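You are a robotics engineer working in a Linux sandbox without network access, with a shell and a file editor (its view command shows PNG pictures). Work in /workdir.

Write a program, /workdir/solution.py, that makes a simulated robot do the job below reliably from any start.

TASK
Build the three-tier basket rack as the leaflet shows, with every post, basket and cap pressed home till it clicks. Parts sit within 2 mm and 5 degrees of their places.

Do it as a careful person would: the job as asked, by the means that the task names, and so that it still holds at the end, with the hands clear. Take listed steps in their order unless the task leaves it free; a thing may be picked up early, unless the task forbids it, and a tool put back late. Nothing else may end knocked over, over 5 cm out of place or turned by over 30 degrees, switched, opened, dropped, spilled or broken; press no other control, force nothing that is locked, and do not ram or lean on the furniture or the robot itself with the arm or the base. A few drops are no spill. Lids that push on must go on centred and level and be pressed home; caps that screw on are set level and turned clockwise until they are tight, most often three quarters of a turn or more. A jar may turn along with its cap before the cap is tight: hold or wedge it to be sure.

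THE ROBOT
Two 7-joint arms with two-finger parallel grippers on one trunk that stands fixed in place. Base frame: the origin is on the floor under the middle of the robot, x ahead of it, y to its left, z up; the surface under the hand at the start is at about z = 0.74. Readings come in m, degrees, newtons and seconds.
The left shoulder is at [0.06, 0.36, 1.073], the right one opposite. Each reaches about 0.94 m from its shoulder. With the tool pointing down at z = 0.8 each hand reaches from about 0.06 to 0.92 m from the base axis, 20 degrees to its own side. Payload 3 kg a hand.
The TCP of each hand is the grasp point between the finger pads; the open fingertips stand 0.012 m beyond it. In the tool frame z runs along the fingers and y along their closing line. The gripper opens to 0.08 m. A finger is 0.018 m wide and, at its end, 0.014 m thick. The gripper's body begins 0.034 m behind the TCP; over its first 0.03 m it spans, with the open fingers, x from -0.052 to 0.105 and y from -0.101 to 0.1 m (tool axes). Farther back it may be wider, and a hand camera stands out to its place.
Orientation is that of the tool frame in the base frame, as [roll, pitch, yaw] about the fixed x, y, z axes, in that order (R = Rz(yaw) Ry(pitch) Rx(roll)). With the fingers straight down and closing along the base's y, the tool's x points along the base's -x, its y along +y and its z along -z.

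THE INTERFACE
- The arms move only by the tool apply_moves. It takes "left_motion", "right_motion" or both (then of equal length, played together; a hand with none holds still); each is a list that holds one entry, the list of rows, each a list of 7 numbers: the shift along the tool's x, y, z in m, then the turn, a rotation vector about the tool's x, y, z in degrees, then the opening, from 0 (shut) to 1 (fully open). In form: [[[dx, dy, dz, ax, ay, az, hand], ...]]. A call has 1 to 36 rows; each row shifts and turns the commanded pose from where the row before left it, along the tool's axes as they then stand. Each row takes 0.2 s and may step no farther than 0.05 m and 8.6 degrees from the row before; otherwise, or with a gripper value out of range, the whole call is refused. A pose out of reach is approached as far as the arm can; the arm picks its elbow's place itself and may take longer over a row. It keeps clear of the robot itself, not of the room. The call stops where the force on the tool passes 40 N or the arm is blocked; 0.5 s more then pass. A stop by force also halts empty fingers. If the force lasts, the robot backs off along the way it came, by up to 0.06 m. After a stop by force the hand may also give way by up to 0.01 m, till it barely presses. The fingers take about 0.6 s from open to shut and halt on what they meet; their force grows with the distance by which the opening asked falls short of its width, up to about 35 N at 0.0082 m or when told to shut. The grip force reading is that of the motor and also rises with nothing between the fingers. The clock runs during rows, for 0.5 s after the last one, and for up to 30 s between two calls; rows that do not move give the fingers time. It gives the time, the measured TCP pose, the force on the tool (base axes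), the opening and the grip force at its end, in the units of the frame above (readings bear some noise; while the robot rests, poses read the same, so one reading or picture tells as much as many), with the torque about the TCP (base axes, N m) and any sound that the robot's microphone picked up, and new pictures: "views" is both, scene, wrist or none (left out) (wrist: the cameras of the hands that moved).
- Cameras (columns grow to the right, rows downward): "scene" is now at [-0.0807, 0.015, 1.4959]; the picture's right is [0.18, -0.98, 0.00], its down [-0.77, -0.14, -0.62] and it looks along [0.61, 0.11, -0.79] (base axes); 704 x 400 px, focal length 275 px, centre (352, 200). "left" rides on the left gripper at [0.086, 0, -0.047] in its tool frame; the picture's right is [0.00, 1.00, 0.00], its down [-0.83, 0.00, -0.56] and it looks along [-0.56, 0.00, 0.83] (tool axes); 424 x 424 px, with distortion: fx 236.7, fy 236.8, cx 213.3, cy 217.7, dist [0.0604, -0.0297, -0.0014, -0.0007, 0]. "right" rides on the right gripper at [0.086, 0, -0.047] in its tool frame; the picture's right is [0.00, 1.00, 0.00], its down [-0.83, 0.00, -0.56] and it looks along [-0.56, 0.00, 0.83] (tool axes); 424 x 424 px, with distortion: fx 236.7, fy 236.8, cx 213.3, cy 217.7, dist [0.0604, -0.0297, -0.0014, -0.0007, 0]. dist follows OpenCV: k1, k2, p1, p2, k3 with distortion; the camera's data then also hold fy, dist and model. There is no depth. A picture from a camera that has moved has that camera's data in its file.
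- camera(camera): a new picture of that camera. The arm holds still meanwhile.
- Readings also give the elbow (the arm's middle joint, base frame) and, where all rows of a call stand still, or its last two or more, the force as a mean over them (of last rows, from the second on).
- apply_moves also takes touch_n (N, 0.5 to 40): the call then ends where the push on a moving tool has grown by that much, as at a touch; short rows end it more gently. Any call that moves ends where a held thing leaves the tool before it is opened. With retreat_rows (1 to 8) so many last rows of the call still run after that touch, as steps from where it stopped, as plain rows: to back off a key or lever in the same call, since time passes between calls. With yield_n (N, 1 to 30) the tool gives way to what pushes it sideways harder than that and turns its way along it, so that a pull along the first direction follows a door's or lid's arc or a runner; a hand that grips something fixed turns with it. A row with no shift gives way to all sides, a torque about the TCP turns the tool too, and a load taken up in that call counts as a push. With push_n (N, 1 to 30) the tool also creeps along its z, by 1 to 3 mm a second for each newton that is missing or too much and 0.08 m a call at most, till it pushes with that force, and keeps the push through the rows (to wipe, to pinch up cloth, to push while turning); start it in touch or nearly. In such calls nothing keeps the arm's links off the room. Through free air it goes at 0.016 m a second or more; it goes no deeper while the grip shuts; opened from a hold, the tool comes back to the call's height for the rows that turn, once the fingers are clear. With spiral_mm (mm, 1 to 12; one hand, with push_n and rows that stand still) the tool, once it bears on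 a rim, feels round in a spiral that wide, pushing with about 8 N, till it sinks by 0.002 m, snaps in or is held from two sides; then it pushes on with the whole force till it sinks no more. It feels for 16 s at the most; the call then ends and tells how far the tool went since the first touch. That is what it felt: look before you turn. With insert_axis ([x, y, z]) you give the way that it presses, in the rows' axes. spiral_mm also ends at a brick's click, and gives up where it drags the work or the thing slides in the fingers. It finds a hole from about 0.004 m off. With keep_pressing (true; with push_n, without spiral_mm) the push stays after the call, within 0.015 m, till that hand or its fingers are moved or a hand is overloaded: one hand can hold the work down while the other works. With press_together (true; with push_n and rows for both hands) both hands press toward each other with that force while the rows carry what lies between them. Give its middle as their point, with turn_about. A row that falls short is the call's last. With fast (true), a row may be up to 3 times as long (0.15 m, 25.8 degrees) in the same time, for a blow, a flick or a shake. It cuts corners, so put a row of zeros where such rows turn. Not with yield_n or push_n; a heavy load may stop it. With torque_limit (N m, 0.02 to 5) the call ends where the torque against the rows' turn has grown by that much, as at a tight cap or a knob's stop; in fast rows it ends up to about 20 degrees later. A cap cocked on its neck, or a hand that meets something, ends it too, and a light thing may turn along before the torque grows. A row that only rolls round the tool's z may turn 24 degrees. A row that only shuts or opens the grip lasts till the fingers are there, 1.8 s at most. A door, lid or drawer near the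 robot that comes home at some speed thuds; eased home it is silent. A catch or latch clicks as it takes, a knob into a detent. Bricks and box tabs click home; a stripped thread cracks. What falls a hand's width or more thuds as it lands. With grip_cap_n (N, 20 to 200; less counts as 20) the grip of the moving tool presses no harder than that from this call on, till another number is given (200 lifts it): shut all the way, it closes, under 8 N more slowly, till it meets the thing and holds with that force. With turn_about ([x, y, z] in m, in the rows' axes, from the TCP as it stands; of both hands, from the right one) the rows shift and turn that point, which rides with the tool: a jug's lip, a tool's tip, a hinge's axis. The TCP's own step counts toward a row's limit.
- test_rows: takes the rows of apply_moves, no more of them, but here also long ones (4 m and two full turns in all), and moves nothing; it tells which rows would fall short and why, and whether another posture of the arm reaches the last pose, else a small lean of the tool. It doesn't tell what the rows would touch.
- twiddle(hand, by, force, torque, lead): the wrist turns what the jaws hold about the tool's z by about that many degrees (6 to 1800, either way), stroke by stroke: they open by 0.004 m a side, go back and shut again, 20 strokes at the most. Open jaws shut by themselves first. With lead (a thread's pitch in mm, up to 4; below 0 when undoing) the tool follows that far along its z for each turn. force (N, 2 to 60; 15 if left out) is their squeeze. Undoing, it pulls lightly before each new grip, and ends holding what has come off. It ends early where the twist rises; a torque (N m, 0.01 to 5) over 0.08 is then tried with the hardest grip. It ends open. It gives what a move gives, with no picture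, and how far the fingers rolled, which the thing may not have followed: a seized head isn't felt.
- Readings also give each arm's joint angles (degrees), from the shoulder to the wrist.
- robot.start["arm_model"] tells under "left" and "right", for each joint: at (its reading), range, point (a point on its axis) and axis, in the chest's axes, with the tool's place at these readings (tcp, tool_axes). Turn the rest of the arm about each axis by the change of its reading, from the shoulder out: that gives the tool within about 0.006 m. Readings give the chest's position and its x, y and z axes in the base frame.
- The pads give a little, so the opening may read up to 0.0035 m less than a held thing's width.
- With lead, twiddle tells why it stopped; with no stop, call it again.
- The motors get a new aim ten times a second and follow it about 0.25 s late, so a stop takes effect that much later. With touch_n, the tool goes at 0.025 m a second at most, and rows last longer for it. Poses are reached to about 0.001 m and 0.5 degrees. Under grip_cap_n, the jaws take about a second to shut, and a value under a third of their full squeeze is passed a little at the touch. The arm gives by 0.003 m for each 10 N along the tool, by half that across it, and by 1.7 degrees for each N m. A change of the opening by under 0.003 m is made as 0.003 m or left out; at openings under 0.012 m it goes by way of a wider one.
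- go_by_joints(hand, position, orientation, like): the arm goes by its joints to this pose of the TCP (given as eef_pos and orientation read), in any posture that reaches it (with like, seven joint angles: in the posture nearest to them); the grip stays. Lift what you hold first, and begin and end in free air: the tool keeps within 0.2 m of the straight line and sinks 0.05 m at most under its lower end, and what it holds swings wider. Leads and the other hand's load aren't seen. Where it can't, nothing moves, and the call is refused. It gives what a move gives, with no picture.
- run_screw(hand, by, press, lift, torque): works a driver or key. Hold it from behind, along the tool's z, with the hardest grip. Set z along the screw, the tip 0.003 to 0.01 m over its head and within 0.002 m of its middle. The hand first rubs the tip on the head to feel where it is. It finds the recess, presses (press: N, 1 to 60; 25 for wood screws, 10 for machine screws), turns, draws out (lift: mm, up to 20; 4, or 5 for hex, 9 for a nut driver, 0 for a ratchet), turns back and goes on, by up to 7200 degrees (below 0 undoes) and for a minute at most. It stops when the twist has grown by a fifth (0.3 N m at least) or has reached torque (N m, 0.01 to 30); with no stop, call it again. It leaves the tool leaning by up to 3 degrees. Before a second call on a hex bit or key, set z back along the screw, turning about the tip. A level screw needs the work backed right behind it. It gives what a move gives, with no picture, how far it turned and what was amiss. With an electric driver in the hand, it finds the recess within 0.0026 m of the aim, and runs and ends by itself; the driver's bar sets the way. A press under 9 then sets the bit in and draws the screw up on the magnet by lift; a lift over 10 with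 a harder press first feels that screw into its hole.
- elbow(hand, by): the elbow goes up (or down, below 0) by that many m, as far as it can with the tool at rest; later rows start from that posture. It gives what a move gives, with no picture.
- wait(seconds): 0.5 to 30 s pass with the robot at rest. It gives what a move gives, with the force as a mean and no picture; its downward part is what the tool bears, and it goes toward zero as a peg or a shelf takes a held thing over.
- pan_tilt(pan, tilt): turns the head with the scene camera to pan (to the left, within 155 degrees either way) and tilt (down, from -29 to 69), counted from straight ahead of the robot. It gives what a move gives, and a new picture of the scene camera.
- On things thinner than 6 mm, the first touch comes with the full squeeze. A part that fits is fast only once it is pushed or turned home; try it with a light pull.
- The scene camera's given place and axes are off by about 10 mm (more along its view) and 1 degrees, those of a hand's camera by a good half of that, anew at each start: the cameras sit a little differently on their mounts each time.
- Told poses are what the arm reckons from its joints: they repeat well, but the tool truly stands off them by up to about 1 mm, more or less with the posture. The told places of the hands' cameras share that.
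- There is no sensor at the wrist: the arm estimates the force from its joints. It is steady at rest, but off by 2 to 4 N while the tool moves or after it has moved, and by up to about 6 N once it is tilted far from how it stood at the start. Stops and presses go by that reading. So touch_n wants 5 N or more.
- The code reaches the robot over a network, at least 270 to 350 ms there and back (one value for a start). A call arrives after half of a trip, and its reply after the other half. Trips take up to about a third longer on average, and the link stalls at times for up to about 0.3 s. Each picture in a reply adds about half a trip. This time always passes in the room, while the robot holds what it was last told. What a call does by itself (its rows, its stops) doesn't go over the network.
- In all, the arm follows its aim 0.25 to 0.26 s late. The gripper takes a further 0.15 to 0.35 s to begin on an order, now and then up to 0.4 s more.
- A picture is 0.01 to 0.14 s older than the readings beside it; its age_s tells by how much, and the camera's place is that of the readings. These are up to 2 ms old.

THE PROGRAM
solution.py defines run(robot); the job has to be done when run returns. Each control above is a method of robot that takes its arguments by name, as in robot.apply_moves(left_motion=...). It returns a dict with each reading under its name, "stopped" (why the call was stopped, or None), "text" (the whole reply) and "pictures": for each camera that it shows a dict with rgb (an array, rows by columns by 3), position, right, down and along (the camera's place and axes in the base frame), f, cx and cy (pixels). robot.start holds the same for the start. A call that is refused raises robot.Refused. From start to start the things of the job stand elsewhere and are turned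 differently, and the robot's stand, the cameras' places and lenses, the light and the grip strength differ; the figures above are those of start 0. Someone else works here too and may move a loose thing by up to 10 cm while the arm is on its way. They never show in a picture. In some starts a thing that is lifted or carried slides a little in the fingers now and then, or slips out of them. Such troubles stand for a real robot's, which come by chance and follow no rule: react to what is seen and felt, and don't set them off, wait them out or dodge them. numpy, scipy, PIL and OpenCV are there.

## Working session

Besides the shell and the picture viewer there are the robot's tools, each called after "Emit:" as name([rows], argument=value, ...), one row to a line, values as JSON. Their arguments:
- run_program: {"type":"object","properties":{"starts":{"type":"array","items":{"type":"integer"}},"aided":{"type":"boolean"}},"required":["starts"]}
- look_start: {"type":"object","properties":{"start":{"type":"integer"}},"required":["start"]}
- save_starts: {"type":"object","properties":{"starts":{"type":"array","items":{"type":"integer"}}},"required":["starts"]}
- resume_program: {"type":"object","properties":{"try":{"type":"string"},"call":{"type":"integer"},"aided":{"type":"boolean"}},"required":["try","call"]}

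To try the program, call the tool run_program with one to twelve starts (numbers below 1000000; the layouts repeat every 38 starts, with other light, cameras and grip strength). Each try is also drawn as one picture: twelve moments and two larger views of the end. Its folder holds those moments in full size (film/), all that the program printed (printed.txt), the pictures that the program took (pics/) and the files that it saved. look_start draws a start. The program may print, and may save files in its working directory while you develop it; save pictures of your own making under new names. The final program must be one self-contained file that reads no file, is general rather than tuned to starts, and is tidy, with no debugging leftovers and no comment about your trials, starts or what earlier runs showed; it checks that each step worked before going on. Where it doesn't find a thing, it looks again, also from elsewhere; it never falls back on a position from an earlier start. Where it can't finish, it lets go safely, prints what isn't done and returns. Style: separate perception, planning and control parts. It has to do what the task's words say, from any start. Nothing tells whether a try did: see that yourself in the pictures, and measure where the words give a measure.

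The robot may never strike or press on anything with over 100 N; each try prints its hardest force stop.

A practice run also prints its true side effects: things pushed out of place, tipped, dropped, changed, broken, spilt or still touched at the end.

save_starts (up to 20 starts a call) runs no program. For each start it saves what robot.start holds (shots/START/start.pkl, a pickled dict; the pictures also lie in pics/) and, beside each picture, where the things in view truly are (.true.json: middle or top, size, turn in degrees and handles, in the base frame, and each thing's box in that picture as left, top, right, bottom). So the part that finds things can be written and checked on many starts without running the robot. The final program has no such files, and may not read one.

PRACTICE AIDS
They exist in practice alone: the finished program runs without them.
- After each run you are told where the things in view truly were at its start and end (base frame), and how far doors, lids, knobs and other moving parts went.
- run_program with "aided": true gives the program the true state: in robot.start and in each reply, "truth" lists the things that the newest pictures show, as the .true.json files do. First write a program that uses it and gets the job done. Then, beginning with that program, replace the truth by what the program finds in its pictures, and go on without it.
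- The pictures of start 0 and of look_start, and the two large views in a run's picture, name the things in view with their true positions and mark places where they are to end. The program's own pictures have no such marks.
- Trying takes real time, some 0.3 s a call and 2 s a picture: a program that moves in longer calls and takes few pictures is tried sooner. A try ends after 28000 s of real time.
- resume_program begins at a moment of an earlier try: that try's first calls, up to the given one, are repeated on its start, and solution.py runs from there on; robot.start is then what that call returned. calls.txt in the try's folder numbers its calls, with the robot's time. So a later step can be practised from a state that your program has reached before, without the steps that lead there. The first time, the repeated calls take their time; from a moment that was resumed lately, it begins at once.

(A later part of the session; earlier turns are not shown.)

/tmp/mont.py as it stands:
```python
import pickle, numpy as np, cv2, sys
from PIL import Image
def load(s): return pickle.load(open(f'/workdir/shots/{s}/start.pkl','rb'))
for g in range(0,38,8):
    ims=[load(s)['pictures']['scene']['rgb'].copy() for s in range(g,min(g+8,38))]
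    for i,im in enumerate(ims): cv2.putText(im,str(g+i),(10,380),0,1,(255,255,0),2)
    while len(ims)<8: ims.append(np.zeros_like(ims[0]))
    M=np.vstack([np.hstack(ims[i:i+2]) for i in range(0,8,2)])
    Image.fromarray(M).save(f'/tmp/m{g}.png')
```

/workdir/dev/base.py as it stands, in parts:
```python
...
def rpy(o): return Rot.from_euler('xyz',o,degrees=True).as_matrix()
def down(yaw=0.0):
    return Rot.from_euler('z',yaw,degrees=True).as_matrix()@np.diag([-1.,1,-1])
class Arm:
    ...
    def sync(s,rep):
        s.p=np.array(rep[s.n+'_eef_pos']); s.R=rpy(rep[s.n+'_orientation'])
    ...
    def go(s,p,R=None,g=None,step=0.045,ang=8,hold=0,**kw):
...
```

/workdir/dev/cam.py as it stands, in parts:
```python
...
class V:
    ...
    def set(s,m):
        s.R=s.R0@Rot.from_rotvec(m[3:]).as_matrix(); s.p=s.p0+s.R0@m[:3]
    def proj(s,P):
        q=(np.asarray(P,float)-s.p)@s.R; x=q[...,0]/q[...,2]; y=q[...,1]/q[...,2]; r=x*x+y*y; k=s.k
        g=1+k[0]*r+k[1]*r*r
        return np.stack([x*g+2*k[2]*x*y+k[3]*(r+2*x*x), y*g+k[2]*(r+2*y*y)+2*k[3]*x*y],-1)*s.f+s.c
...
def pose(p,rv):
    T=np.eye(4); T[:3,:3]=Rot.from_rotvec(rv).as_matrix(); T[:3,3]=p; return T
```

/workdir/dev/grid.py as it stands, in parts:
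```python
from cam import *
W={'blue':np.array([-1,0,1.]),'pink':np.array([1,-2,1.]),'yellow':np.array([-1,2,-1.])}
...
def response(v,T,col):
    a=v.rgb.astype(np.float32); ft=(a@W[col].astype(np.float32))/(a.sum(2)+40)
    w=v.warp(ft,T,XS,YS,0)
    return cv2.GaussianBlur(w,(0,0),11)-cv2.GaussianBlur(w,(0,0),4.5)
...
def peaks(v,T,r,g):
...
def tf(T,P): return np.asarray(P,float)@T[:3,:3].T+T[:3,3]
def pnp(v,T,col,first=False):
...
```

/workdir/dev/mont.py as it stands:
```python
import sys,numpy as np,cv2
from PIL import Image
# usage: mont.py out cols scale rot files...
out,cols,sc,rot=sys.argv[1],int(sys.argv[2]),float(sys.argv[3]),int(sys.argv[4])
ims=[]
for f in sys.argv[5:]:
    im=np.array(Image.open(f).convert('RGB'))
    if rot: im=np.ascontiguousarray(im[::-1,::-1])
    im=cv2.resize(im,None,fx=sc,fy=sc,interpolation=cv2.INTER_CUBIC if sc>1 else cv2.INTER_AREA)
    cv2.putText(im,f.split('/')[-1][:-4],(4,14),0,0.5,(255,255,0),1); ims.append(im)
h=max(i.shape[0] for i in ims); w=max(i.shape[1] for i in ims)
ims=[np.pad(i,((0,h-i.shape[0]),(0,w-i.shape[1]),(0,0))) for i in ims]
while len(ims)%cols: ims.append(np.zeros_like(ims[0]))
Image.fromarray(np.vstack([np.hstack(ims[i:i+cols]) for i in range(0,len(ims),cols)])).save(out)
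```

View /tmp/a.png

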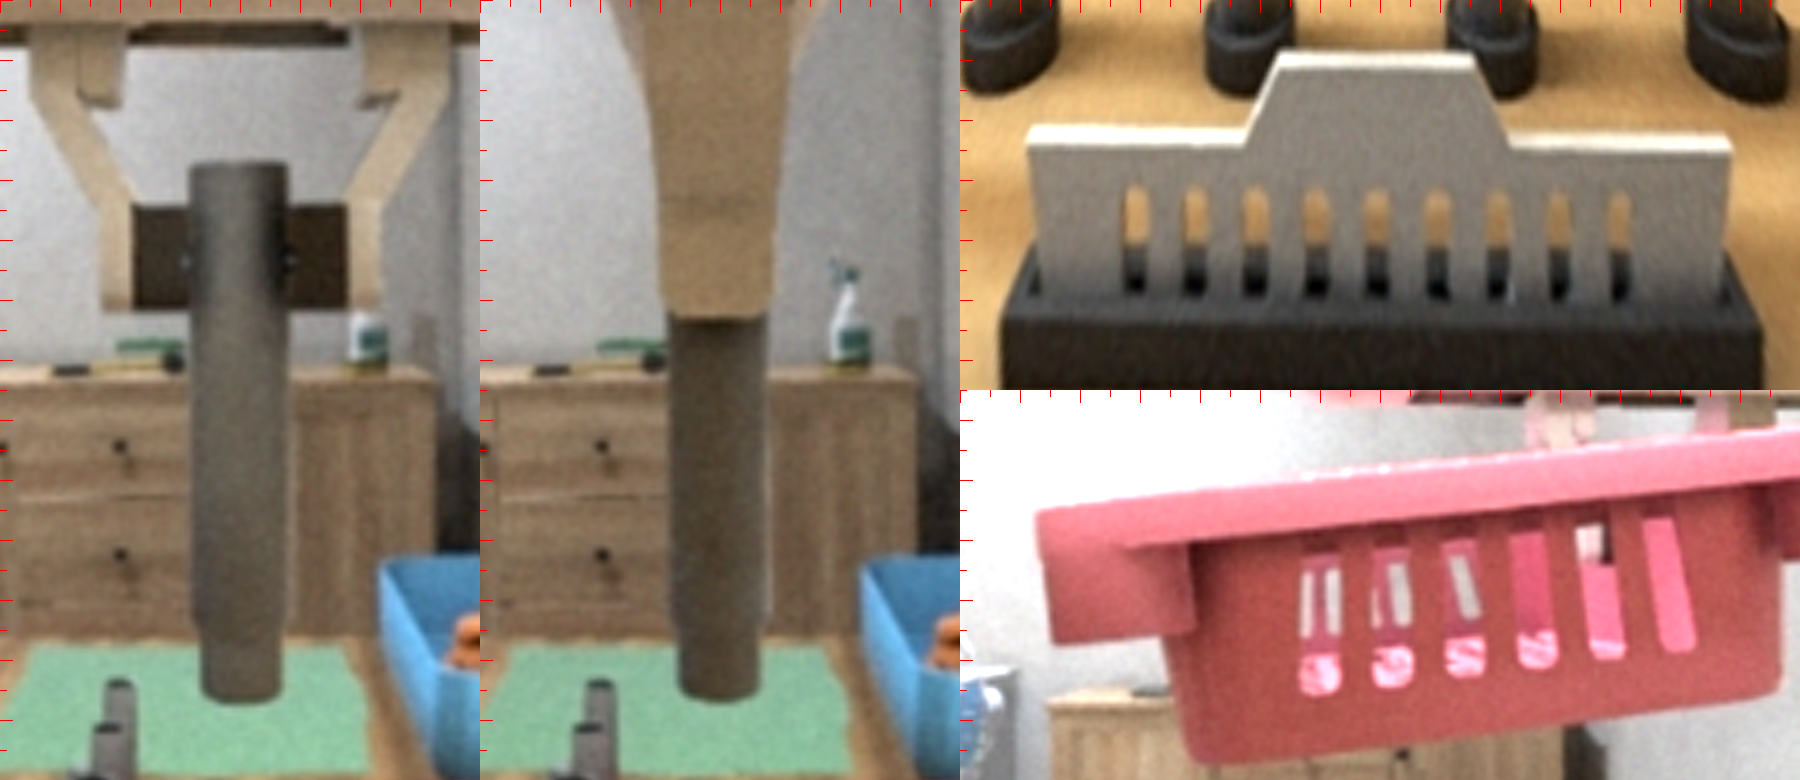

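```bash
cd /workdir; cat >> dev/base.py <<'EOF'
KEYS=('clock','left_','right_','chest','head','left joints','right joints')
def show(tag,rep,n):
    extra=[l for l in rep['text'].split('\n') if not l.startswith(KEYS)]
    print(tag,rep['clock'],np.round(np.array(rep[n+'_eef_pos'])*1e3,1),rep[n+'_orientation'],'F',rep[n+'_ft_force'],'T',rep[n+'_wrist_torque'],'gap',rep[n+'_finger_gap'],rep['stopped'],extra,[k for k in rep if not k.startswith(KEYS) and k not in('stopped','text','pictures','truth')])
def still(A,n=1,**kw):
    rep=A.r.apply_moves(**{A.n+'_motion':[[[0,0,0,0,0,0,A.g]]*n]},**kw); A.sync(rep); return rep
EOF
cat dev/base.py > solution.py; cat >> solution.py <<'EOF'
def run(robot):
    L=Arm(robot,'left'); Rr=Arm(robot,'right')
    Rz=Rot.from_euler('z',6.67,degrees=True).as_matrix()
    socks=[np.array([.5234,.118,0])+Rz@[sx*.1044,sy*.0623,0] for sx,sy in[(1,-1),(-1,-1),(1,1),(-1,1)]]
    for k,(y,off) in enumerate([(.315,0),(.375,.0012),(.435,.002),(.495,.0035)]):
        rep=L.go([0.494,y,0.87],down(),g=0.45); L.sync(rep)
        L.go([0.494,y,0.825],down()); L.go(L.p,g=0)
        rep=L.go([0.494,y,0.93]); L.sync(rep)
        s=socks[k]+[off,0,0]
        rep=L.go(s+[0,0,.93],down()); L.sync(rep)
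        rep=L.go(s+[0,0,.876],down(),hold=1,views='wrist'); show('above',rep,'left')
        if k==0:
            for z in np.arange(.870,.849,-.002):
                rep=L.go(s+[0,0,z],hold=2); show('z%.3f'%z,rep,'left')
        elif k==1:
            rep=L.go(s+[0,0,.85],touch_n=6); L.sync(rep); show('touch',rep,'left')
            show('push',still(L,10,push_n=25),'left')
        else:
            rep=L.go(s+[0,0,.85],touch_n=6); L.sync(rep); show('touch',rep,'left')
            show('spiral',still(L,3,push_n=25,spiral_mm=5),'left')
        rep=L.go(L.p,g=.45,views='wrist'); show('open',rep,'left'); L.sync(rep)
        rep=L.go(L.p+[0,0,.06]); L.sync(rep)
        L.go([.494,y,.92],down())
EOF
```

```text
(no output)
```

Emit:
run_program(starts=[0], aided=true)

```text
start 0: the program ran to its end; ended at 119 s after 53 calls; force stops 0; side effects: none; picture: runs/008_start0/film.png
truly, at the start (base frame, m): footed blue basket middle [0.523, 0.118, 0.767], turned 6.0 degrees; white basket divider middle [0.436, 0.405, 0.774], turned -90.0 degrees; white basket divider middle [0.447, -0.202, 0.774], turned -91.0 degrees; pink basket middle [0.614, 0.348, 0.772], turned 96.0 degrees; yellow basket middle [0.666, -0.257, 0.772], turned 142.0 degrees; grey post middle [0.494, 0.495, 0.793], turned 90.0 degrees; grey post middle [0.494, 0.435, 0.793], turned 90.0 degrees; grey post middle [0.494, 0.375, 0.793], turned 90.0 degrees; grey post middle [0.494, 0.315, 0.793], turned 90.0 degrees; grey post middle [0.507, -0.114, 0.793], turned 89.0 degrees; grey post middle [0.505, -0.174, 0.793], turned 89.0 degrees; grey post middle [0.504, -0.234, 0.793], turned 89.0 degrees; grey post middle [0.503, -0.294, 0.793], turned 89.0 degrees; grey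 dome cap middle [0.465, 0.575, 0.752], turned -82.0 degrees; grey dome cap middle [0.385, 0.494, 0.752], turned -176.0 degrees; grey dome cap middle [0.389, -0.022, 0.752], turned -16.0 degrees
truly, at the end (base frame, m): footed blue basket middle [0.526, 0.117, 0.767], turned 9.0 degrees; white basket divider middle [0.436, 0.405, 0.774], turned -90.0 degrees; white basket divider middle [0.447, -0.202, 0.774], turned -91.0 degrees; pink basket middle [0.613, 0.348, 0.772], turned 96.0 degrees; yellow basket middle [0.666, -0.257, 0.772], turned 142.0 degrees; grey post middle [0.412, 0.17, 0.838], turned 90.0 degrees; grey post middle [0.619, 0.194, 0.826], turned 91.0 degrees; grey post middle [0.373, 0.027, 0.748], turned -144.0 degrees; grey post middle [0.638, 0.071, 0.826], turned 92.0 degrees; grey post middle [0.507, -0.114, 0.793], turned 89.0 degrees; grey post middle [0.505, -0.174, 0.793], turned 89.0 degrees; grey post middle [0.504, -0.234, 0.793], turned 89.0 degrees; grey post middle [0.503, -0.294, 0.793], turned 89.0 degrees; grey dome cap middle [0.465, 0.575, 0.752], turned -82.0 degrees; grey dome cap middle [0.385, 0.494, 0.752], turned -176.0 degrees; grey dome cap middle [0.389, -0.022, 0.752], turned -16.0 degrees
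eard']
above 60.4 [621.6 192.8 876. ] [-180.0, 0.0, -179.9] F [1.8, 0.2, 2.5] T [-0.05, 0.17, 0.02] gap 0.0162 None [] []
STOP stopped in row 1 (left hand): the force on the tool changed by as much as was asked; the commanded pose now lies on the row's line, as far along as the tool got
touch 62.0 [622.2 192.9 869.2] [-180.0, 0.0, -179.8] F [0.8, 0.9, 2.4] T [-0.18, 0.03, -0.01] gap 0.0162 stopped in row 1 (left hand): the force on the tool changed by as much as was asked; the commanded pose now lies on the row's line, as far along as the tool got ["stopped in row 1 (left hand): the force on the tool changed by as much as was asked; the commanded pose now lies on the row's line, as far along as the tool got"] ['stopped in row 1 (left hand)']
spiral 79.2 [622.2 186.2 857.2] [180.0, -0.7, -179.8] F [-0.3, 1.3, 3.0] T [-0.19, -0.02, -0.07] gap 0.0162 stopped in row 3 (left hand): it sank and bears again, or is held from two sides; the commanded pose is now the measured one ['the left tool went since the first touch: [-0.0001, -0.0065, -0.0119]', 'heard: snap', 'stopped in row 3 (left hand): it sank and bears again, or is held from two sides; the commanded pose is now the measured one'] ['the left tool went since the first touch', 'heard', 'stopped in row 3 (left hand)']
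open 80.8 [622.9 186.6 856.4] [-180.0, -0.5, -179.8] F [0.3, -0.4, 0.9] T [0.09, -0.01, -0.07] gap 0.0363 None [] []
above 93.9 [415.6 168.4 875.4] [-179.8, 0.3, -179.9] F [0.4, 1.4, 0.3] T [-0.17, 0.03, 0.13] gap 0.0162 None [] []
STOP stopped in row 1 (left hand): the force on the tool changed by as much as was asked; the commanded pose now lies on the row's line, as far along as the tool got
touch 95.4 [416.8 167.9 869.6] [-179.8, 0.3, -179.9] F [-0.3, 0.7, 1.0] T [-0.22, -0.06, 0.15] gap 0.0162 stopped in row 1 (left hand): the force on the tool changed by as much as was asked; the commanded pose now lies on the row's line, as far along as the tool got ["stopped in row 1 (left hand): the force on the tool changed by as much as was asked; the commanded pose now lies on the row's line, as far along as the tool got"] ['stopped in row 1 (left hand)']
spiral 112.7 [411.8 169.8 869.6] [-179.7, 0.2, -179.8] F [-1.0, 0.1, 9.9] T [-0.16, -0.18, -0.08] gap 0.0162 None ['the left tool went since the first touch: [-0.0048, 0.0022, -0.0002]'] ['the left tool went since the first touch']
open 114.9 [411.3 169.9 869.6] [-179.7, 0.1, -179.8] F [-0.6, 0.5, 1.2] T [-0.06, -0.14, 0.01] gap 0.0363 None [] []
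```

```bash
cd /workdir; cat $(ls -d runs/* | tail -1)/printed.txt | head -14
```

```text
above 9.6 [633.4  68.8 875.3] [-180.0, 0.0, 179.9] F [-0.3, 1.4, 2.0] T [-0.14, -0.08, 0.04] gap 0.0162 None [] []
z0.870 11.2 [633.7  68.7 869.8] [-180.0, 0.1, 180.0] F [-0.6, 1.7, 1.9] T [-0.09, -0.07, -0.03] gap 0.0162 None [] []
z0.868 12.7 [633.6  68.6 868. ] [-180.0, 0.0, 179.9] F [0.2, 2.0, 1.2] T [-0.2, -0.08, 0.0] gap 0.0162 None [] []
z0.866 14.2 [633.6  68.7 866.1] [-180.0, 0.0, 180.0] F [-0.2, 1.2, 1.1] T [-0.06, -0.05, 0.12] gap 0.0162 None [] []
z0.864 15.6 [633.6  68.9 864. ] [-180.0, 0.0, 180.0] F [-0.6, 1.4, 0.7] T [-0.18, -0.17, 0.09] gap 0.0162 None [] []
z0.862 17.0 [633.6  69.  862. ] [-180.0, 0.0, 180.0] F [-0.8, 2.0, 0.2] T [-0.17, -0.16, 0.08] gap 0.0162 None [] []
z0.860 18.6 [633.7  68.8 860. ] [-180.0, 0.0, 180.0] F [-1.5, 1.8, 0.3] T [-0.13, -0.25, 0.09] gap 0.0162 None [] []
z0.858 20.1 [633.8  68.6 859.3] [-180.0, 0.1, 179.9] F [-1.1, 1.9, 2.7] T [-0.13, -0.21, 0.15] gap 0.0162 None [] []
z0.856 21.6 [634.   68.5 859.3] [-180.0, 0.0, 179.9] F [-2.2, 2.6, 5.9] T [-0.1, -0.15, 0.14] gap 0.0162 None [] []
z0.854 23.0 [634.4  68.3 859.3] [-180.0, 0.0, 179.9] F [-2.8, 3.0, 9.4] T [-0.08, -0.09, 0.14] gap 0.0162 None [] []
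z0.852 24.4 [634.3  68.4 859.2] [-179.9, 0.2, 179.9] F [-2.6, 2.4, 12.5] T [-0.1, -0.17, 0.17] gap 0.0162 None [] []
z0.850 26.0 [634.7  68.1 858. ] [-179.9, 0.2, 179.9] F [-3.2, 2.3, 14.9] T [-0.07, -0.11, 0.1] gap 0.0162 None ['heard: snap'] ['heard']
open 27.8 [634.7  68.2 858. ] [-180.0, 0.2, 180.0] F [-1.1, 1.3, 0.1] T [-0.19, -0.23, 0.06] gap 0.0363 None [] []
above 40.8 [428.4  43.8 875.7] [-179.9, 0.1, -179.9] F [0.6, 0.8, -0.3] T [-0.18, 0.1, 0.04] gap 0.0162 None [] []
```

```bash
cd /workdir; D=$(ls -d runs/* | tail -1); cat $D/printed.txt | sed -n 15,22p | cut -c1-260; F=($(ls $D/pics/*.png | grep -v 000_)); python3 dev/mont.py /tmp/a.png 4 1 1 ${F[@]} 
```

```text
STOP stopped in row 1 (left hand): the force on the tool changed by as much as was asked; the commanded pose now lies on the row's line, as far along as the tool got
touch 42.4 [428.5  43.8 869.9] [-179.9, 0.0, -179.9] F [-0.5, 0.9, 0.1] T [-0.06, -0.18, 0.11] gap 0.0162 stopped in row 1 (left hand): the force on the tool changed by as much as was asked; the commanded pose now lies on the row's line, as far along as the to
push 45.2 [429.7  42.7 869.5] [-179.9, 0.4, -179.9] F [-4.5, 1.8, 25.1] T [0.18, 0.02, 0.06] gap 0.0162 None [] []
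open 47.4 [430.   42.1 869.6] [-180.0, 0.4, -179.9] F [-0.4, 0.9, 0.1] T [-0.12, -0.23, 0.1] gap 0.0363 None ['heard: thud'] ['heard']
above 60.4 [621.6 192.8 876. ] [-180.0, 0.0, -179.9] F [1.8, 0.2, 2.5] T [-0.05, 0.17, 0.02] gap 0.0162 None [] []
STOP stopped in row 1 (left hand): the force on the tool changed by as much as was asked; the commanded pose now lies on the row's line, as far along as the tool got
touch 62.0 [622.2 192.9 869.2] [-180.0, 0.0, -179.8] F [0.8, 0.9, 2.4] T [-0.18, 0.03, -0.01] gap 0.0162 stopped in row 1 (left hand): the force on the tool changed by as much as was asked; the commanded pose now lies on the row's line, as far along as the too
spiral 79.2 [622.2 186.2 857.2] [180.0, -0.7, -179.8] F [-0.3, 1.3, 3.0] T [-0.19, -0.02, -0.07] gap 0.0162 stopped in row 3 (left hand): it sank and bears again, or is held from two sides; the commanded pose is now the measured one ['the left tool went since 
```

View /tmp/a.png

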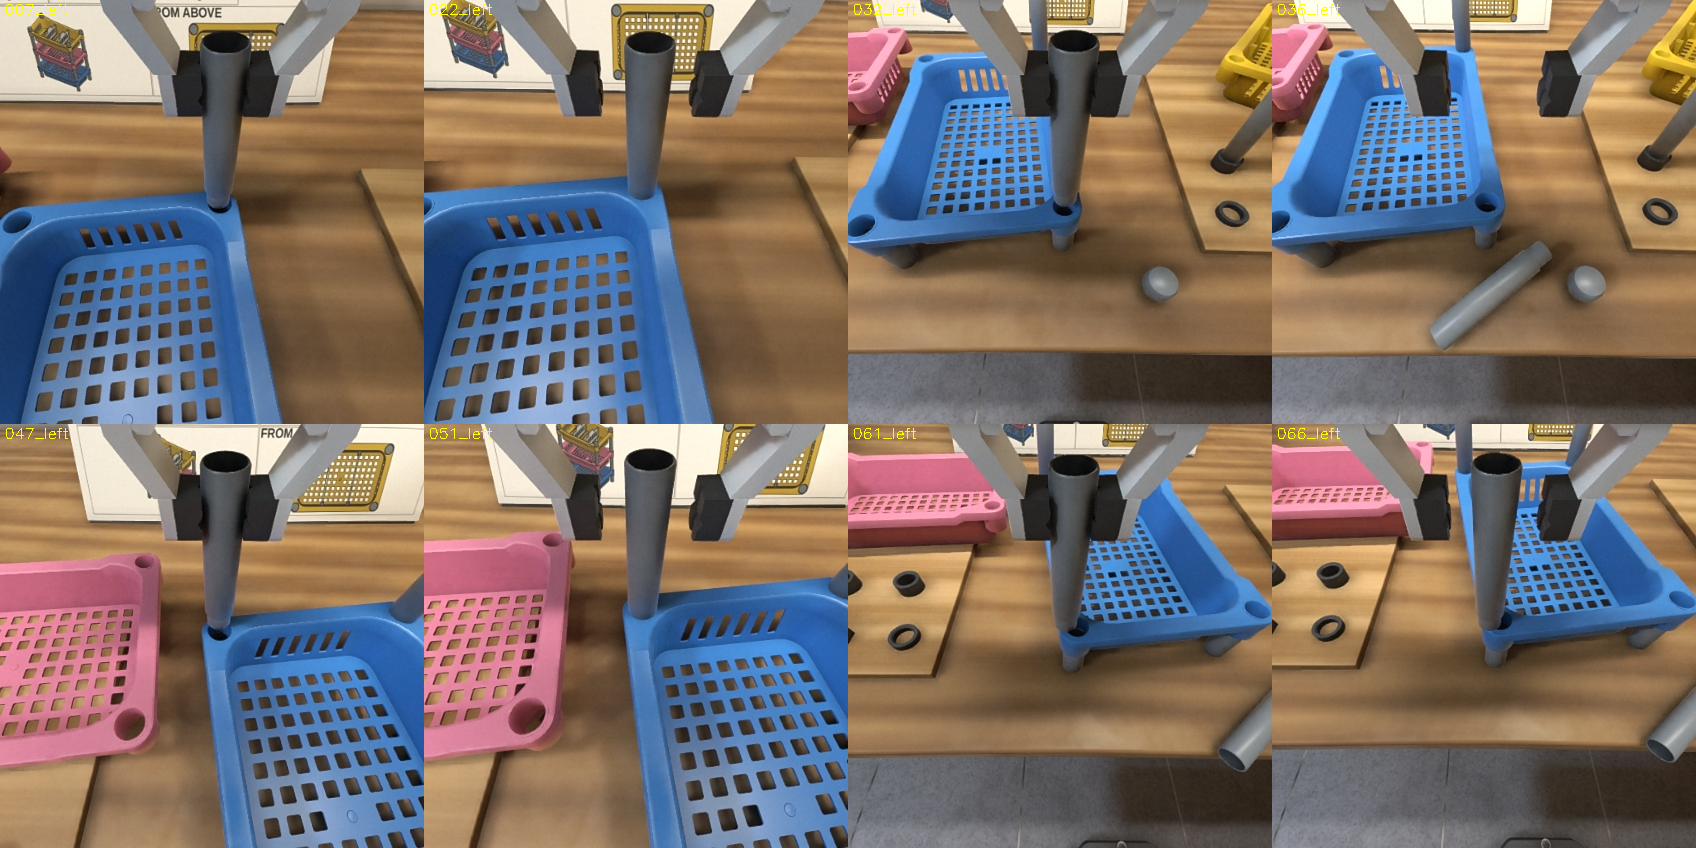

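```bash
cd /workdir; python3 - <<'EOF'
import numpy as np
x=np.load('/tmp/ba0.npy')
src=open('dev/base.py').read()+open('dev/cam.py').read()+open('dev/grid.py').read().replace('from cam import *','')
src+=f"MOUNT={{'left':np.array({x[:6].round(6).tolist()}),'right':np.array({x[6:12].round(6).tolist()})}}\n"
src+='''
def view(robot,n):
    rep=robot.camera(camera=n); v=V(rep['pictures'][n]); v.set(MOUNT[n]); return v
def tool(rep,n):
    T=np.eye(4); T[:3,:3]=rpy(rep[n+'_orientation']); T[:3,3]=rep[n+'_eef_pos']; return T
def settle(A,p,R,n=3):
    for i in range(n):
        rep=A.go(p,R,hold=1); A.sync(rep)
        e=np.linalg.norm(A.p-p); a=np.degrees(Rot.from_matrix(A.R.T@R).magnitude())
        if e<.0002 and a<.12: break
    print('  settle',i,round(e*1e3,2),round(a,2)); return rep
def pp(T): return (T[:3,3]*1e3).round(1),Rot.from_matrix(T[:3,:3]).as_euler('xyz',degrees=True).round(2)
SOCK=np.array([[sx*.1044,sy*.0623,.044] for sx,sy in[(1,-1),(-1,-1),(1,1),(-1,1)]])
'''
open('dev/exp_head.py','w').write(src)
EOF
cat dev/exp_head.py > solution.py; cat >> solution.py <<'EOF'
def run(robot):
    L=Arm(robot,'left'); Rr=Arm(robot,'right')
    T=pose([.5234,.118,.75],[0,0,np.radians(6.67)])
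    for k,y in enumerate([.315,.375,.435,.495]):
        rep=L.go([0.494,y,0.87],down(),g=0.45); L.sync(rep)
        L.go([0.494,y,0.825],down()); L.go(L.p,g=0)
        rep=L.go([0.494,y,0.93]); L.sync(rep)
        s=tf(T,SOCK[k])
        rep=L.go(s+[0,0,.14],down()); L.sync(rep)
        settle(L,s+[0,0,.082],down())
        v=view(robot,'left'); T=pnp(v,T,'blue',True); print(pp(T)); s=tf(T,SOCK[k])
        settle(L,s+[0,0,.079],down())
        rep=L.go(s+[0,0,.06],touch_n=6); L.sync(rep); show('touch',rep,'left')
        show('push',still(L,6,push_n=20),'left')
        rep=L.go(L.p,g=.45); L.sync(rep)
        rep=L.go(L.p+[0,0,.06]); L.sync(rep)
        L.go([.494,y,.92],down())
    P=pose([.614,.348,.751],[0,0,np.radians(96.5)])
    g=tf(P,[0,-.068,0]); L.go([g[0],g[1],0.9],down(96.5-180),g=0.5)
    P=pnp(view(robot,'left'),P,'pink',True); print('pink',pp(P))
    g=tf(P,[0,-.0682,.0425]); L.go(g,hold=1); rep=L.go(L.p,g=0); show('grip',rep,'left')
    H=np.linalg.inv(tool(rep,'left'))@P
    L.sync(rep); rep=L.go(L.p+[0,0,.16],hold=2)
    P=pnp(view(robot,'left'),tool(rep,'left')@H,'pink',True); print('pink held',pp(P))
EOF
```

```text
(no output)
```

Emit:
run_program(starts=[0], aided=true)

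```text
start 0: the program ran to its end; ended at 119 s after 74 calls; force stops 0; side effects: rack middle is still touched; picture: runs/009_start0/film.png
truly, at the start (base frame, m): footed blue basket middle [0.523, 0.118, 0.767], turned 6.0 degrees; white basket divider middle [0.436, 0.405, 0.774], turned -90.0 degrees; white basket divider middle [0.447, -0.202, 0.774], turned -91.0 degrees; pink basket middle [0.614, 0.348, 0.772], turned 96.0 degrees; yellow basket middle [0.666, -0.257, 0.772], turned 142.0 degrees; grey post middle [0.494, 0.495, 0.793], turned 90.0 degrees; grey post middle [0.494, 0.435, 0.793], turned 90.0 degrees; grey post middle [0.494, 0.375, 0.793], turned 90.0 degrees; grey post middle [0.494, 0.315, 0.793], turned 90.0 degrees; grey post middle [0.507, -0.114, 0.793], turned 89.0 degrees; grey post middle [0.505, -0.174, 0.793], turned 89.0 degrees; grey post middle [0.504, -0.234, 0.793], turned 89.0 degrees; grey post middle [0.503, -0.294, 0.793], turned 89.0 degrees; grey dome cap middle [0.465, 0.575, 0.752], turned -82.0 degrees; grey dome cap middle [0.385, 0.494, 0.752], turned -176.0 degrees; grey dome cap middle [0.389, -0.022, 0.752], turned -16.0 degrees
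truly, at the end (base frame, m): footed blue basket middle [0.526, 0.117, 0.767], turned 6.0 degrees; white basket divider middle [0.436, 0.405, 0.774], turned -90.0 degrees; white basket divider middle [0.447, -0.202, 0.774], turned -91.0 degrees; pink basket middle [0.615, 0.346, 0.93], turned 97.0 degrees; yellow basket middle [0.666, -0.257, 0.772], turned 142.0 degrees; grey post middle [0.402, 0.174, 0.831], turned 85.0 degrees; grey post middle [0.623, 0.189, 0.826], turned 90.0 degrees; grey post middle [0.429, 0.044, 0.826], turned 90.0 degrees; grey post middle [0.713, 0.062, 0.749], turned 177.0 degrees; grey post middle [0.507, -0.114, 0.793], turned 89.0 degrees; grey post middle [0.505, -0.174, 0.793], turned 89.0 degrees; grey post middle [0.504, -0.234, 0.793], turned 89.0 degrees; grey post middle [0.503, -0.294, 0.793], turned 89.0 degrees; grey dome cap middle [0.465, 0.575, 0.752], turned -82.0 degrees; grey dome cap middle [0.385, 0.494, 0.752], turned -176.0 degrees; grey dome cap middle [0.389, -0.022, 0.752], turned -16.0 degrees
.14, -0.13, 0.07] gap 0.0162 stopped in row 1 (left hand): the force on the tool changed by as much as was asked; the commanded pose now lies on the row's line, as far along as the tool got ["stopped in row 1 (left hand): the force on the tool changed by as much as was asked; the commanded pose now lies on the row's line, as far along as the tool got"] ['stopped in row 1 (left hand)']
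push 47.7 [428.2  43.1 858. ] [179.9, 0.2, 180.0] F [-3.3, 1.4, 20.2] T [0.09, 0.13, 0.02] gap 0.0162 None ['heard: snap'] ['heard']
  settle 2 0.95 0.0
(array([525.8, 115.6, 748.9]), array([-0.17, -0.61,  6.91]))
  settle 2 0.56 0.0
STOP stopped in row 1 (left hand): the force on the tool changed by as much as was asked; the commanded pose now lies on the row's line, as far along as the tool got
touch 74.8 [621.  189.6 859.1] [180.0, 0.0, 180.0] F [0.4, 1.1, 2.4] T [-0.21, 0.02, 0.18] gap 0.0162 stopped in row 1 (left hand): the force on the tool changed by as much as was asked; the commanded pose now lies on the row's line, as far along as the tool got ["stopped in row 1 (left hand): the force on the tool changed by as much as was asked; the commanded pose now lies on the row's line, as far along as the tool got"] ['stopped in row 1 (left hand)']
push 76.9 [622.5 189.4 857.7] [-179.9, 0.1, 180.0] F [-2.2, 0.9, 19.6] T [-0.12, 0.38, 0.07] gap 0.0162 None ['heard: snap'] ['heard']
  settle 2 0.99 0.14
(array([527. , 117. , 749.9]), array([ 0.21, -0.17,  6.58]))
  settle 2 0.83 0.14
STOP stopped in row 1 (left hand): the force on the tool changed by as much as was asked; the commanded pose now lies on the row's line, as far along as the tool got
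touch 101.5 [416.2 165.8 870.2] [179.9, 0.1, -180.0] F [-1.1, 2.2, 3.0] T [-0.37, -0.17, -0.01] gap 0.0162 stopped in row 1 (left hand): the force on the tool changed by as much as was asked; the commanded pose now lies on the row's line, as far along as the tool got ["stopped in row 1 (left hand): the force on the tool changed by as much as was asked; the commanded pose now lies on the row's line, as far along as the tool got"] ['stopped in row 1 (left hand)']
push 103.5 [416.4 165.9 870.1] [180.0, 0.3, 180.0] F [-3.5, 3.0, 19.0] T [-0.32, -0.05, -0.05] gap 0.0162 None [] []
pink (array([614.1, 347.4, 750.5]), array([8.000e-02, 3.000e-02, 9.587e+01]))
grip 115.9 [680.6 355.8 792.7] [-179.5, 0.1, 96.7] F [-0.5, 1.3, 1.3] T [-0.17, -0.11, 0.02] gap 0.0141 None [] []
pink held (array([615.4, 346.2, 908.5]), array([-1.8 ,  0.31, 97.02]))
```

```bash
cd /workdir; D=$(ls -d runs/* | tail -1); cat $D/printed.txt | grep -v STOP | cut -c1-130 | head -20; tail -3 $D/calls.txt
```

```text
  settle 2 0.61 0.0
(array([522.9, 116.9, 749. ]), array([ 0.48, -0.39,  6.74]))
  settle 2 0.4 0.0
touch 17.7 [633.4  65.9 869.9] [-180.0, 0.0, 179.9] F [-1.6, 0.9, 1.6] T [0.02, -0.16, 0.21] gap 0.0162 stopped in row 1 (left han
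push 19.8 [635.3  65.4 869.5] [-179.7, 0.3, 179.9] F [-0.9, 2.0, 19.6] T [-0.1, 0.13, 0.1] gap 0.0162 None [] []
  settle 2 1.41 0.22
(array([524.4, 117.7, 749.7]), array([-0.01, -0.04,  6.52]))
  settle 2 0.2 0.14
touch 45.6 [428.1  43.8 859.5] [179.9, 0.1, 180.0] F [-0.1, 0.8, 1.4] T [-0.14, -0.13, 0.07] gap 0.0162 stopped in row 1 (left han
push 47.7 [428.2  43.1 858. ] [179.9, 0.2, 180.0] F [-3.3, 1.4, 20.2] T [0.09, 0.13, 0.02] gap 0.0162 None ['heard: snap'] ['heard
  settle 2 0.95 0.0
(array([525.8, 115.6, 748.9]), array([-0.17, -0.61,  6.91]))
  settle 2 0.56 0.0
touch 74.8 [621.  189.6 859.1] [180.0, 0.0, 180.0] F [0.4, 1.1, 2.4] T [-0.21, 0.02, 0.18] gap 0.0162 stopped in row 1 (left hand)
push 76.9 [622.5 189.4 857.7] [-179.9, 0.1, 180.0] F [-2.2, 0.9, 19.6] T [-0.12, 0.38, 0.07] gap 0.0162 None ['heard: snap'] ['hea
  settle 2 0.99 0.14
(array([527. , 117. , 749.9]), array([ 0.21, -0.17,  6.58]))
  settle 2 0.83 0.14
touch 101.5 [416.2 165.8 870.2] [179.9, 0.1, -180.0] F [-1.1, 2.2, 3.0] T [-0.37, -0.17, -0.01] gap 0.0162 stopped in row 1 (left 
push 103.5 [416.4 165.9 870.1] [180.0, 0.3, 180.0] F [-3.5, 3.0, 19.0] T [-0.32, -0.05, -0.05] gap 0.0162 None [] []
72 115.9 s apply_moves
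73 117.9 s apply_moves
74 118.4 s camera
```

```bash
cd /workdir; cat dev/exp_head.py > solution.py; cat >> solution.py <<'EOF'
def run(robot):
    L=Arm(robot,'left')
    def err(tag,rep):
        e=(np.array(rep['left_eef_pos'])-L.p)*1e3; a=np.degrees(Rot.from_matrix(rpy(rep['left_orientation'])@L.R.T).as_rotvec())
        print(tag,rep['clock'],e.round(1),a.round(1),rep['left_ft_force'])
    hold=lambda n: robot.apply_moves(left_motion=[[[0,0,0,0,0,0,1]]*n])
    for p,yaw in [([.7,.05,.95],-40),([.45,.3,.92],30),([.76,.1,.95],0)]:
        err('big',L.go(p,down(yaw)))
        err(' wait',robot.wait(seconds=1))
        err(' hold1',hold(1)); err(' hold5',hold(5))
        for d in [[.0003,0,0],[0,.001,0],[-.002,0,0],[0,0,-.02]]:
            err('  step%s'%d,L.go(L.p+d)); err('    hold',hold(2))
        err('  rot',L.go(L.p,down(yaw+.3))); err('    hold',hold(2))
EOF
```

```text
(no output)
```

Emit:
run_program(starts=[0], aided=true)

```text
start 0: the program ran to its end; ended at 57 s after 42 calls; force stops 0; side effects: none; picture: runs/010_start0/film.png
truly, at the start (base frame, m): footed blue basket middle [0.523, 0.118, 0.767], turned 6.0 degrees; white basket divider middle [0.436, 0.405, 0.774], turned -90.0 degrees; white basket divider middle [0.447, -0.202, 0.774], turned -91.0 degrees; pink basket middle [0.614, 0.348, 0.772], turned 96.0 degrees; yellow basket middle [0.666, -0.257, 0.772], turned 142.0 degrees; grey post middle [0.494, 0.495, 0.793], turned 90.0 degrees; grey post middle [0.494, 0.435, 0.793], turned 90.0 degrees; grey post middle [0.494, 0.375, 0.793], turned 90.0 degrees; grey post middle [0.494, 0.315, 0.793], turned 90.0 degrees; grey post middle [0.507, -0.114, 0.793], turned 89.0 degrees; grey post middle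 [0.505, -0.174, 0.793], turned 89.0 degrees; grey post middle [0.504, -0.234, 0.793], turned 89.0 degrees; grey post middle [0.503, -0.294, 0.793], turned 89.0 degrees; grey dome cap middle [0.465, 0.575, 0.752], turned -82.0 degrees; grey dome cap middle [0.385, 0.494, 0.752], turned -176.0 degrees; grey dome cap middle [0.389, -0.022, 0.752], turned -16.0 degrees
truly, at the end (base frame, m): footed blue basket middle [0.523, 0.118, 0.767], turned 6.0 degrees; white basket divider middle [0.436, 0.405, 0.774], turned -90.0 degrees; white basket divider middle [0.447, -0.202, 0.774], turned -91.0 degrees; pink basket middle [0.614, 0.348, 0.772], turned 96.0 degrees; yellow basket middle [0.666, -0.257, 0.772], turned 142.0 degrees; grey post middle [0.494, 0.495, 0.793], turned 90.0 degrees; grey post middle [0.494, 0.435, 0.793], turned 90.0 degrees; grey post middle [0.494, 0.375, 0.793], turned 90.0 degrees; grey post middle [0.494, 0.315, 0.793], turned 90.0 degrees; grey post middle [0.507, -0.114, 0.793], turned 89.0 degrees; grey post middle [0.505, -0.174, 0.793], turned 89.0 degrees; grey post middle [0.504, -0.234, 0.793], turned 89.0 degrees; grey post middle [0.503, -0.294, 0.793], turned 89.0 degrees; grey dome cap middle [0.465, 0.575, 0.752], turned -82.0 degrees; grey dome cap middle [0.385, 0.494, 0.752], turned -176.0 degrees; grey dome cap middle [0.389, -0.022, 0.752], turned -16.0 degrees
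 [0.5 0.4 0.2] [ 0.1  0.  -0. ] [0.3, 2.0, 0.4]
    hold 9.2 [0.5 0.4 0.2] [ 0.1  0.  -0. ] [0.2, 2.0, 0.3]
  step[0, 0.001, 0] 10.2 [ 0.4  0.2 -0.1] [ 0.1 -0.1 -0. ] [0.4, 1.8, 0.4]
    hold 11.4 [ 0.3  0.2 -0.1] [ 0.1  0.  -0. ] [0.2, 1.7, 0.4]
  step[-0.002, 0, 0] 12.4 [ 0.2 -0.1  0. ] [ 0.1 -0.1 -0. ] [2.0, 1.7, 0.6]
    hold 13.6 [ 0.3 -0.  -0.1] [ 0.1  0.  -0. ] [2.1, 1.8, 0.6]
  step[0, 0, -0.02] 14.6 [ 0.2 -0.3  0.4] [ 0.1 -0.1 -0. ] [-0.1, 2.0, 2.0]
    hold 15.9 [ 0.2 -0.1 -0.1] [ 0.1  0.  -0. ] [-0.1, 1.9, 1.7]
  rot 16.9 [ 0.2 -0.1 -0.1] [ 0.1  0.  -0.3] [-0.1, 2.0, 1.5]
    hold 18.2 [ 0.2 -0.1 -0.1] [ 0.1  0.  -0.3] [-0.2, 1.9, 1.5]
big 20.8 [-0.2  0.1 -0.4] [-0.4 -0.   0.2] [-0.8, 0.7, 1.3]
 wait 22.7 [-0.2 -0.2 -0.2] [-0.3  0.1  0. ] [0.4, 0.6, 1.4]
 hold1 23.7 [-0.2 -0.2 -0.2] [-0.3  0.1  0. ] [0.4, 0.7, 1.5]
 hold5 25.6 [-0.2 -0.2 -0.2] [-0.3  0.1  0. ] [0.4, 0.7, 1.7]
  step[0.0003, 0, 0] 26.7 [-0.5 -0.2 -0.2] [-0.3  0.1  0. ] [0.4, 0.6, 1.5]
    hold 28.0 [-0.5 -0.2 -0.2] [-0.3  0.1  0. ] [0.3, 0.7, 1.6]
  step[0, 0.001, 0] 29.0 [ 0.4  0.  -0.2] [-0.3  0.1  0. ] [0.3, 1.3, 1.2]
    hold 30.3 [ 0.4  0.  -0.2] [-0.3  0.1  0. ] [0.3, 1.4, 1.5]
  step[-0.002, 0, 0] 31.4 [-0.  -0.2 -0.2] [-0.3  0.1  0. ] [1.3, 1.0, 0.6]
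    hold 32.7 [-0.1 -0.1 -0.3] [-0.3  0.1  0. ] [1.2, 0.9, 0.7]
  step[0, 0, -0.02] 33.7 [-0.  -0.5 -0.1] [-0.3  0.1  0. ] [-0.5, 0.6, 0.3]
    hold 34.9 [-0.  -0.4 -0.2] [-0.3  0.1  0. ] [-0.2, 0.7, 0.2]
  rot 36.1 [-0.  -0.5 -0.3] [-0.3  0.1  0.2] [0.0, -0.1, 0.6]
    hold 37.4 [-0.  -0.4 -0.3] [-0.3  0.1  0.2] [0.0, 0.1, 0.4]
big 40.2 [-0.1 -0.2  0.4] [-0.   0.1  0. ] [0.3, 1.3, 0.9]
 wait 42.1 [-0.2  0.   0.3] [-0.   0.1  0.1] [1.3, 1.5, 0.4]
 hold1 43.2 [-0.2  0.   0.3] [-0.   0.1  0.1] [1.4, 1.3, 0.4]
 hold5 45.0 [-0.1  0.   0.3] [-0.   0.1  0.1] [1.3, 1.4, 0.3]
  step[0.0003, 0, 0] 46.0 [0.7 0.4 0.2] [-0.   0.1  0.1] [1.2, 1.4, 0.0]
    hold 47.3 [0.3 0.2 0.5] [-0.   0.1  0.1] [1.4, 1.4, 0.0]
  step[0, 0.001, 0] 48.3 [0.  0.2 0.6] [-0.   0.1  0.1] [0.9, -0.1, 0.3]
    hold 49.6 [-0.1  0.1  0.5] [-0.   0.1  0.1] [1.0, -0.1, 0.5]
  step[-0.002, 0, 0] 50.7 [ 0.3 -0.2  0.3] [-0.   0.1  0.1] [0.7, 0.1, 1.2]
    hold 52.0 [ 0.4 -0.1  0.3] [-0.   0.1  0.1] [0.7, 0.0, 1.0]
  step[0, 0, -0.02] 53.0 [ 0.2 -0.1  1.1] [-0.  -0.   0.1] [-0.2, 2.5, 2.5]
    hold 54.2 [0.2 0.  0.6] [-0.   0.1  0.1] [0.0, 2.4, 2.2]
  rot 55.3 [0.2 0.  0.6] [-0.   0.1 -0.2] [-0.1, 2.2, 2.2]
    hold 56.5 [0.2 0.  0.6] [-0.   0.1 -0.2] [-0.1, 2.4, 2.2]
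```

```bash
cd /workdir; D=$(ls -d runs/* | tail -1); cat $D/printed.txt | head -8
```

```text
big 2.2 [-0.1 -0.1  0.7] [ 0.2  0.1 -0.1] [1.2, 1.3, 1.3]
 wait 4.0 [-0.3  0.1  0. ] [ 0.1  0.  -0. ] [0.1, 1.8, 0.6]
 hold1 5.0 [-0.3  0.1  0. ] [ 0.1  0.  -0. ] [-0.1, 2.0, 0.6]
 hold5 6.8 [-0.3  0.1  0. ] [ 0.1  0.  -0. ] [0.0, 1.9, 0.6]
  step[0.0003, 0, 0] 7.8 [0.5 0.4 0.2] [ 0.1  0.  -0. ] [0.3, 2.0, 0.4]
    hold 9.2 [0.5 0.4 0.2] [ 0.1  0.  -0. ] [0.2, 2.0, 0.3]
  step[0, 0.001, 0] 10.2 [ 0.4  0.2 -0.1] [ 0.1 -0.1 -0. ] [0.4, 1.8, 0.4]
    hold 11.4 [ 0.3  0.2 -0.1] [ 0.1  0.  -0. ] [0.2, 1.7, 0.4]
```

```bash
cd /workdir; cat >> dev/exp_head.py <<'EOF'
def brief(tag,rep,n): print(tag,rep['clock'],np.round(np.array(rep[n+'_eef_pos'])*1e3,1),rep[n+'_orientation'],'F',rep[n+'_ft_force'],'T',rep[n+'_wrist_torque'],rep[n+'_finger_gap'],bool(rep['stopped']),rep.get('heard',''))
def path(A,pts,**kw):
    rows=[]
    for p in pts: rows+=A.rows(*p) if isinstance(p,tuple) else A.rows(p,A.R)
    return A.r.apply_moves(**{A.n+'_motion':[rows]},**kw)
def touch(A,dz,f,step=.0015):
    p0=A.p.copy(); rep=A.r.apply_moves(**{A.n+'_motion':[A.rows(A.p-[0,0,dz],A.R,step=step)]},touch_n=f)
    if rep['stopped']: A.p=np.r_[p0[:2],rep[A.n+'_eef_pos'][2]]
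    return rep
def dither(A,sink,rad,n=30,turns=3):
    c=A.p.copy(); t=np.arange(1,n+1)/n
    return path(A,[c-[0,0,sink]]+[c+[rad*min(1,1.2*u)*np.cos(u*turns*2*np.pi),rad*min(1,1.2*u)*np.sin(u*turns*2*np.pi),-sink] for u in t]+[c-[0,0,sink]])
EOF
cat dev/exp_head.py > solution.py; cat >> solution.py <<'EOF'
def run(robot):
    L=Arm(robot,'left'); Rr=Arm(robot,'right')
    T=pose([.5234,.118,.75],[0,0,np.radians(6.67)])
    def level(v,T):
        T=pnp(v,T,'blue',True); r,g=response(v,T,'blue'),IJ*PITCH; ok,uv=peaks(v,T,r,g)
        x=least_squares(lambda x:(v.proj(tf(pose(x[:3],[0,0,x[3]]),GP))-uv)[ok].ravel(),np.r_[T[:3,3],np.arctan2(T[1,0],T[0,0])],loss='soft_l1',f_scale=.4,x_scale=1e-3).x
        return pose(x[:3],[0,0,x[3]])
    for k,(y,off,sink) in enumerate([(.315,[.0014,0,0],.001),(.375,[0,.0014,0],.002),(.435,[-.0014,0,0],.003),(.495,[0,-.0014,0],.0015)]):
        L.go([0.494,y,0.87],down(),g=0.45)
        L.go([0.494,y,0.825],down(),hold=2); L.go(L.p,g=0)
        L.go([0.494,y,0.93])
        s=tf(T,SOCK[k])
        L.go(s+[0,0,.14],down())
        for tr in range(4):
            L.go(s+[0,0,.082],down(),hold=2)
            T=level(view(robot,'left'),T); print(pp(T)); s=tf(T,SOCK[k])
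            L.go(s+[0,0,.079]+np.array(off)*(tr==0),hold=1)
            rep=touch(L,.016,6); brief('touch',rep,'left')
            if L.p[2]>s[2]+.073:
                brief('dither',dither(L,sink,.0018),'left')
                rep=touch(L,.014,6); brief('touch',rep,'left')
            if L.p[2]<s[2]+.073: break
        brief('press',touch(L,.025,20),'left')
        L.go(L.p,g=.45); L.go(L.p+[0,0,.06])
        L.go([.494,y,.92],down())
    L.go([.50,.118,.95]);T=level(view(robot,'left'),T); print(pp(T))
    P=pose([.614,.348,.751],[0,0,np.radians(96.5)])
    g=tf(P,[0,-.068,0]); L.go([g[0],g[1],0.9],down(96.5-180),g=0.5)
    P=pnp(view(robot,'left'),P,'pink',True); print('pink',pp(P))
    g=tf(P,[0,-.0682,.0425]); L.go(g,hold=1); rep=L.go(L.p,g=0); brief('grip',rep,'left')
    H=np.linalg.inv(tool(rep,'left'))@P
    rep=L.go(L.p+[0,0,.16],hold=2)
    P=pnp(view(robot,'left'),tool(rep,'left')@H,'pink',True); print('pink held',pp(P), 'cmd',L.p.tolist(),L.R.tolist())
EOF
```

```text
(no output)
```

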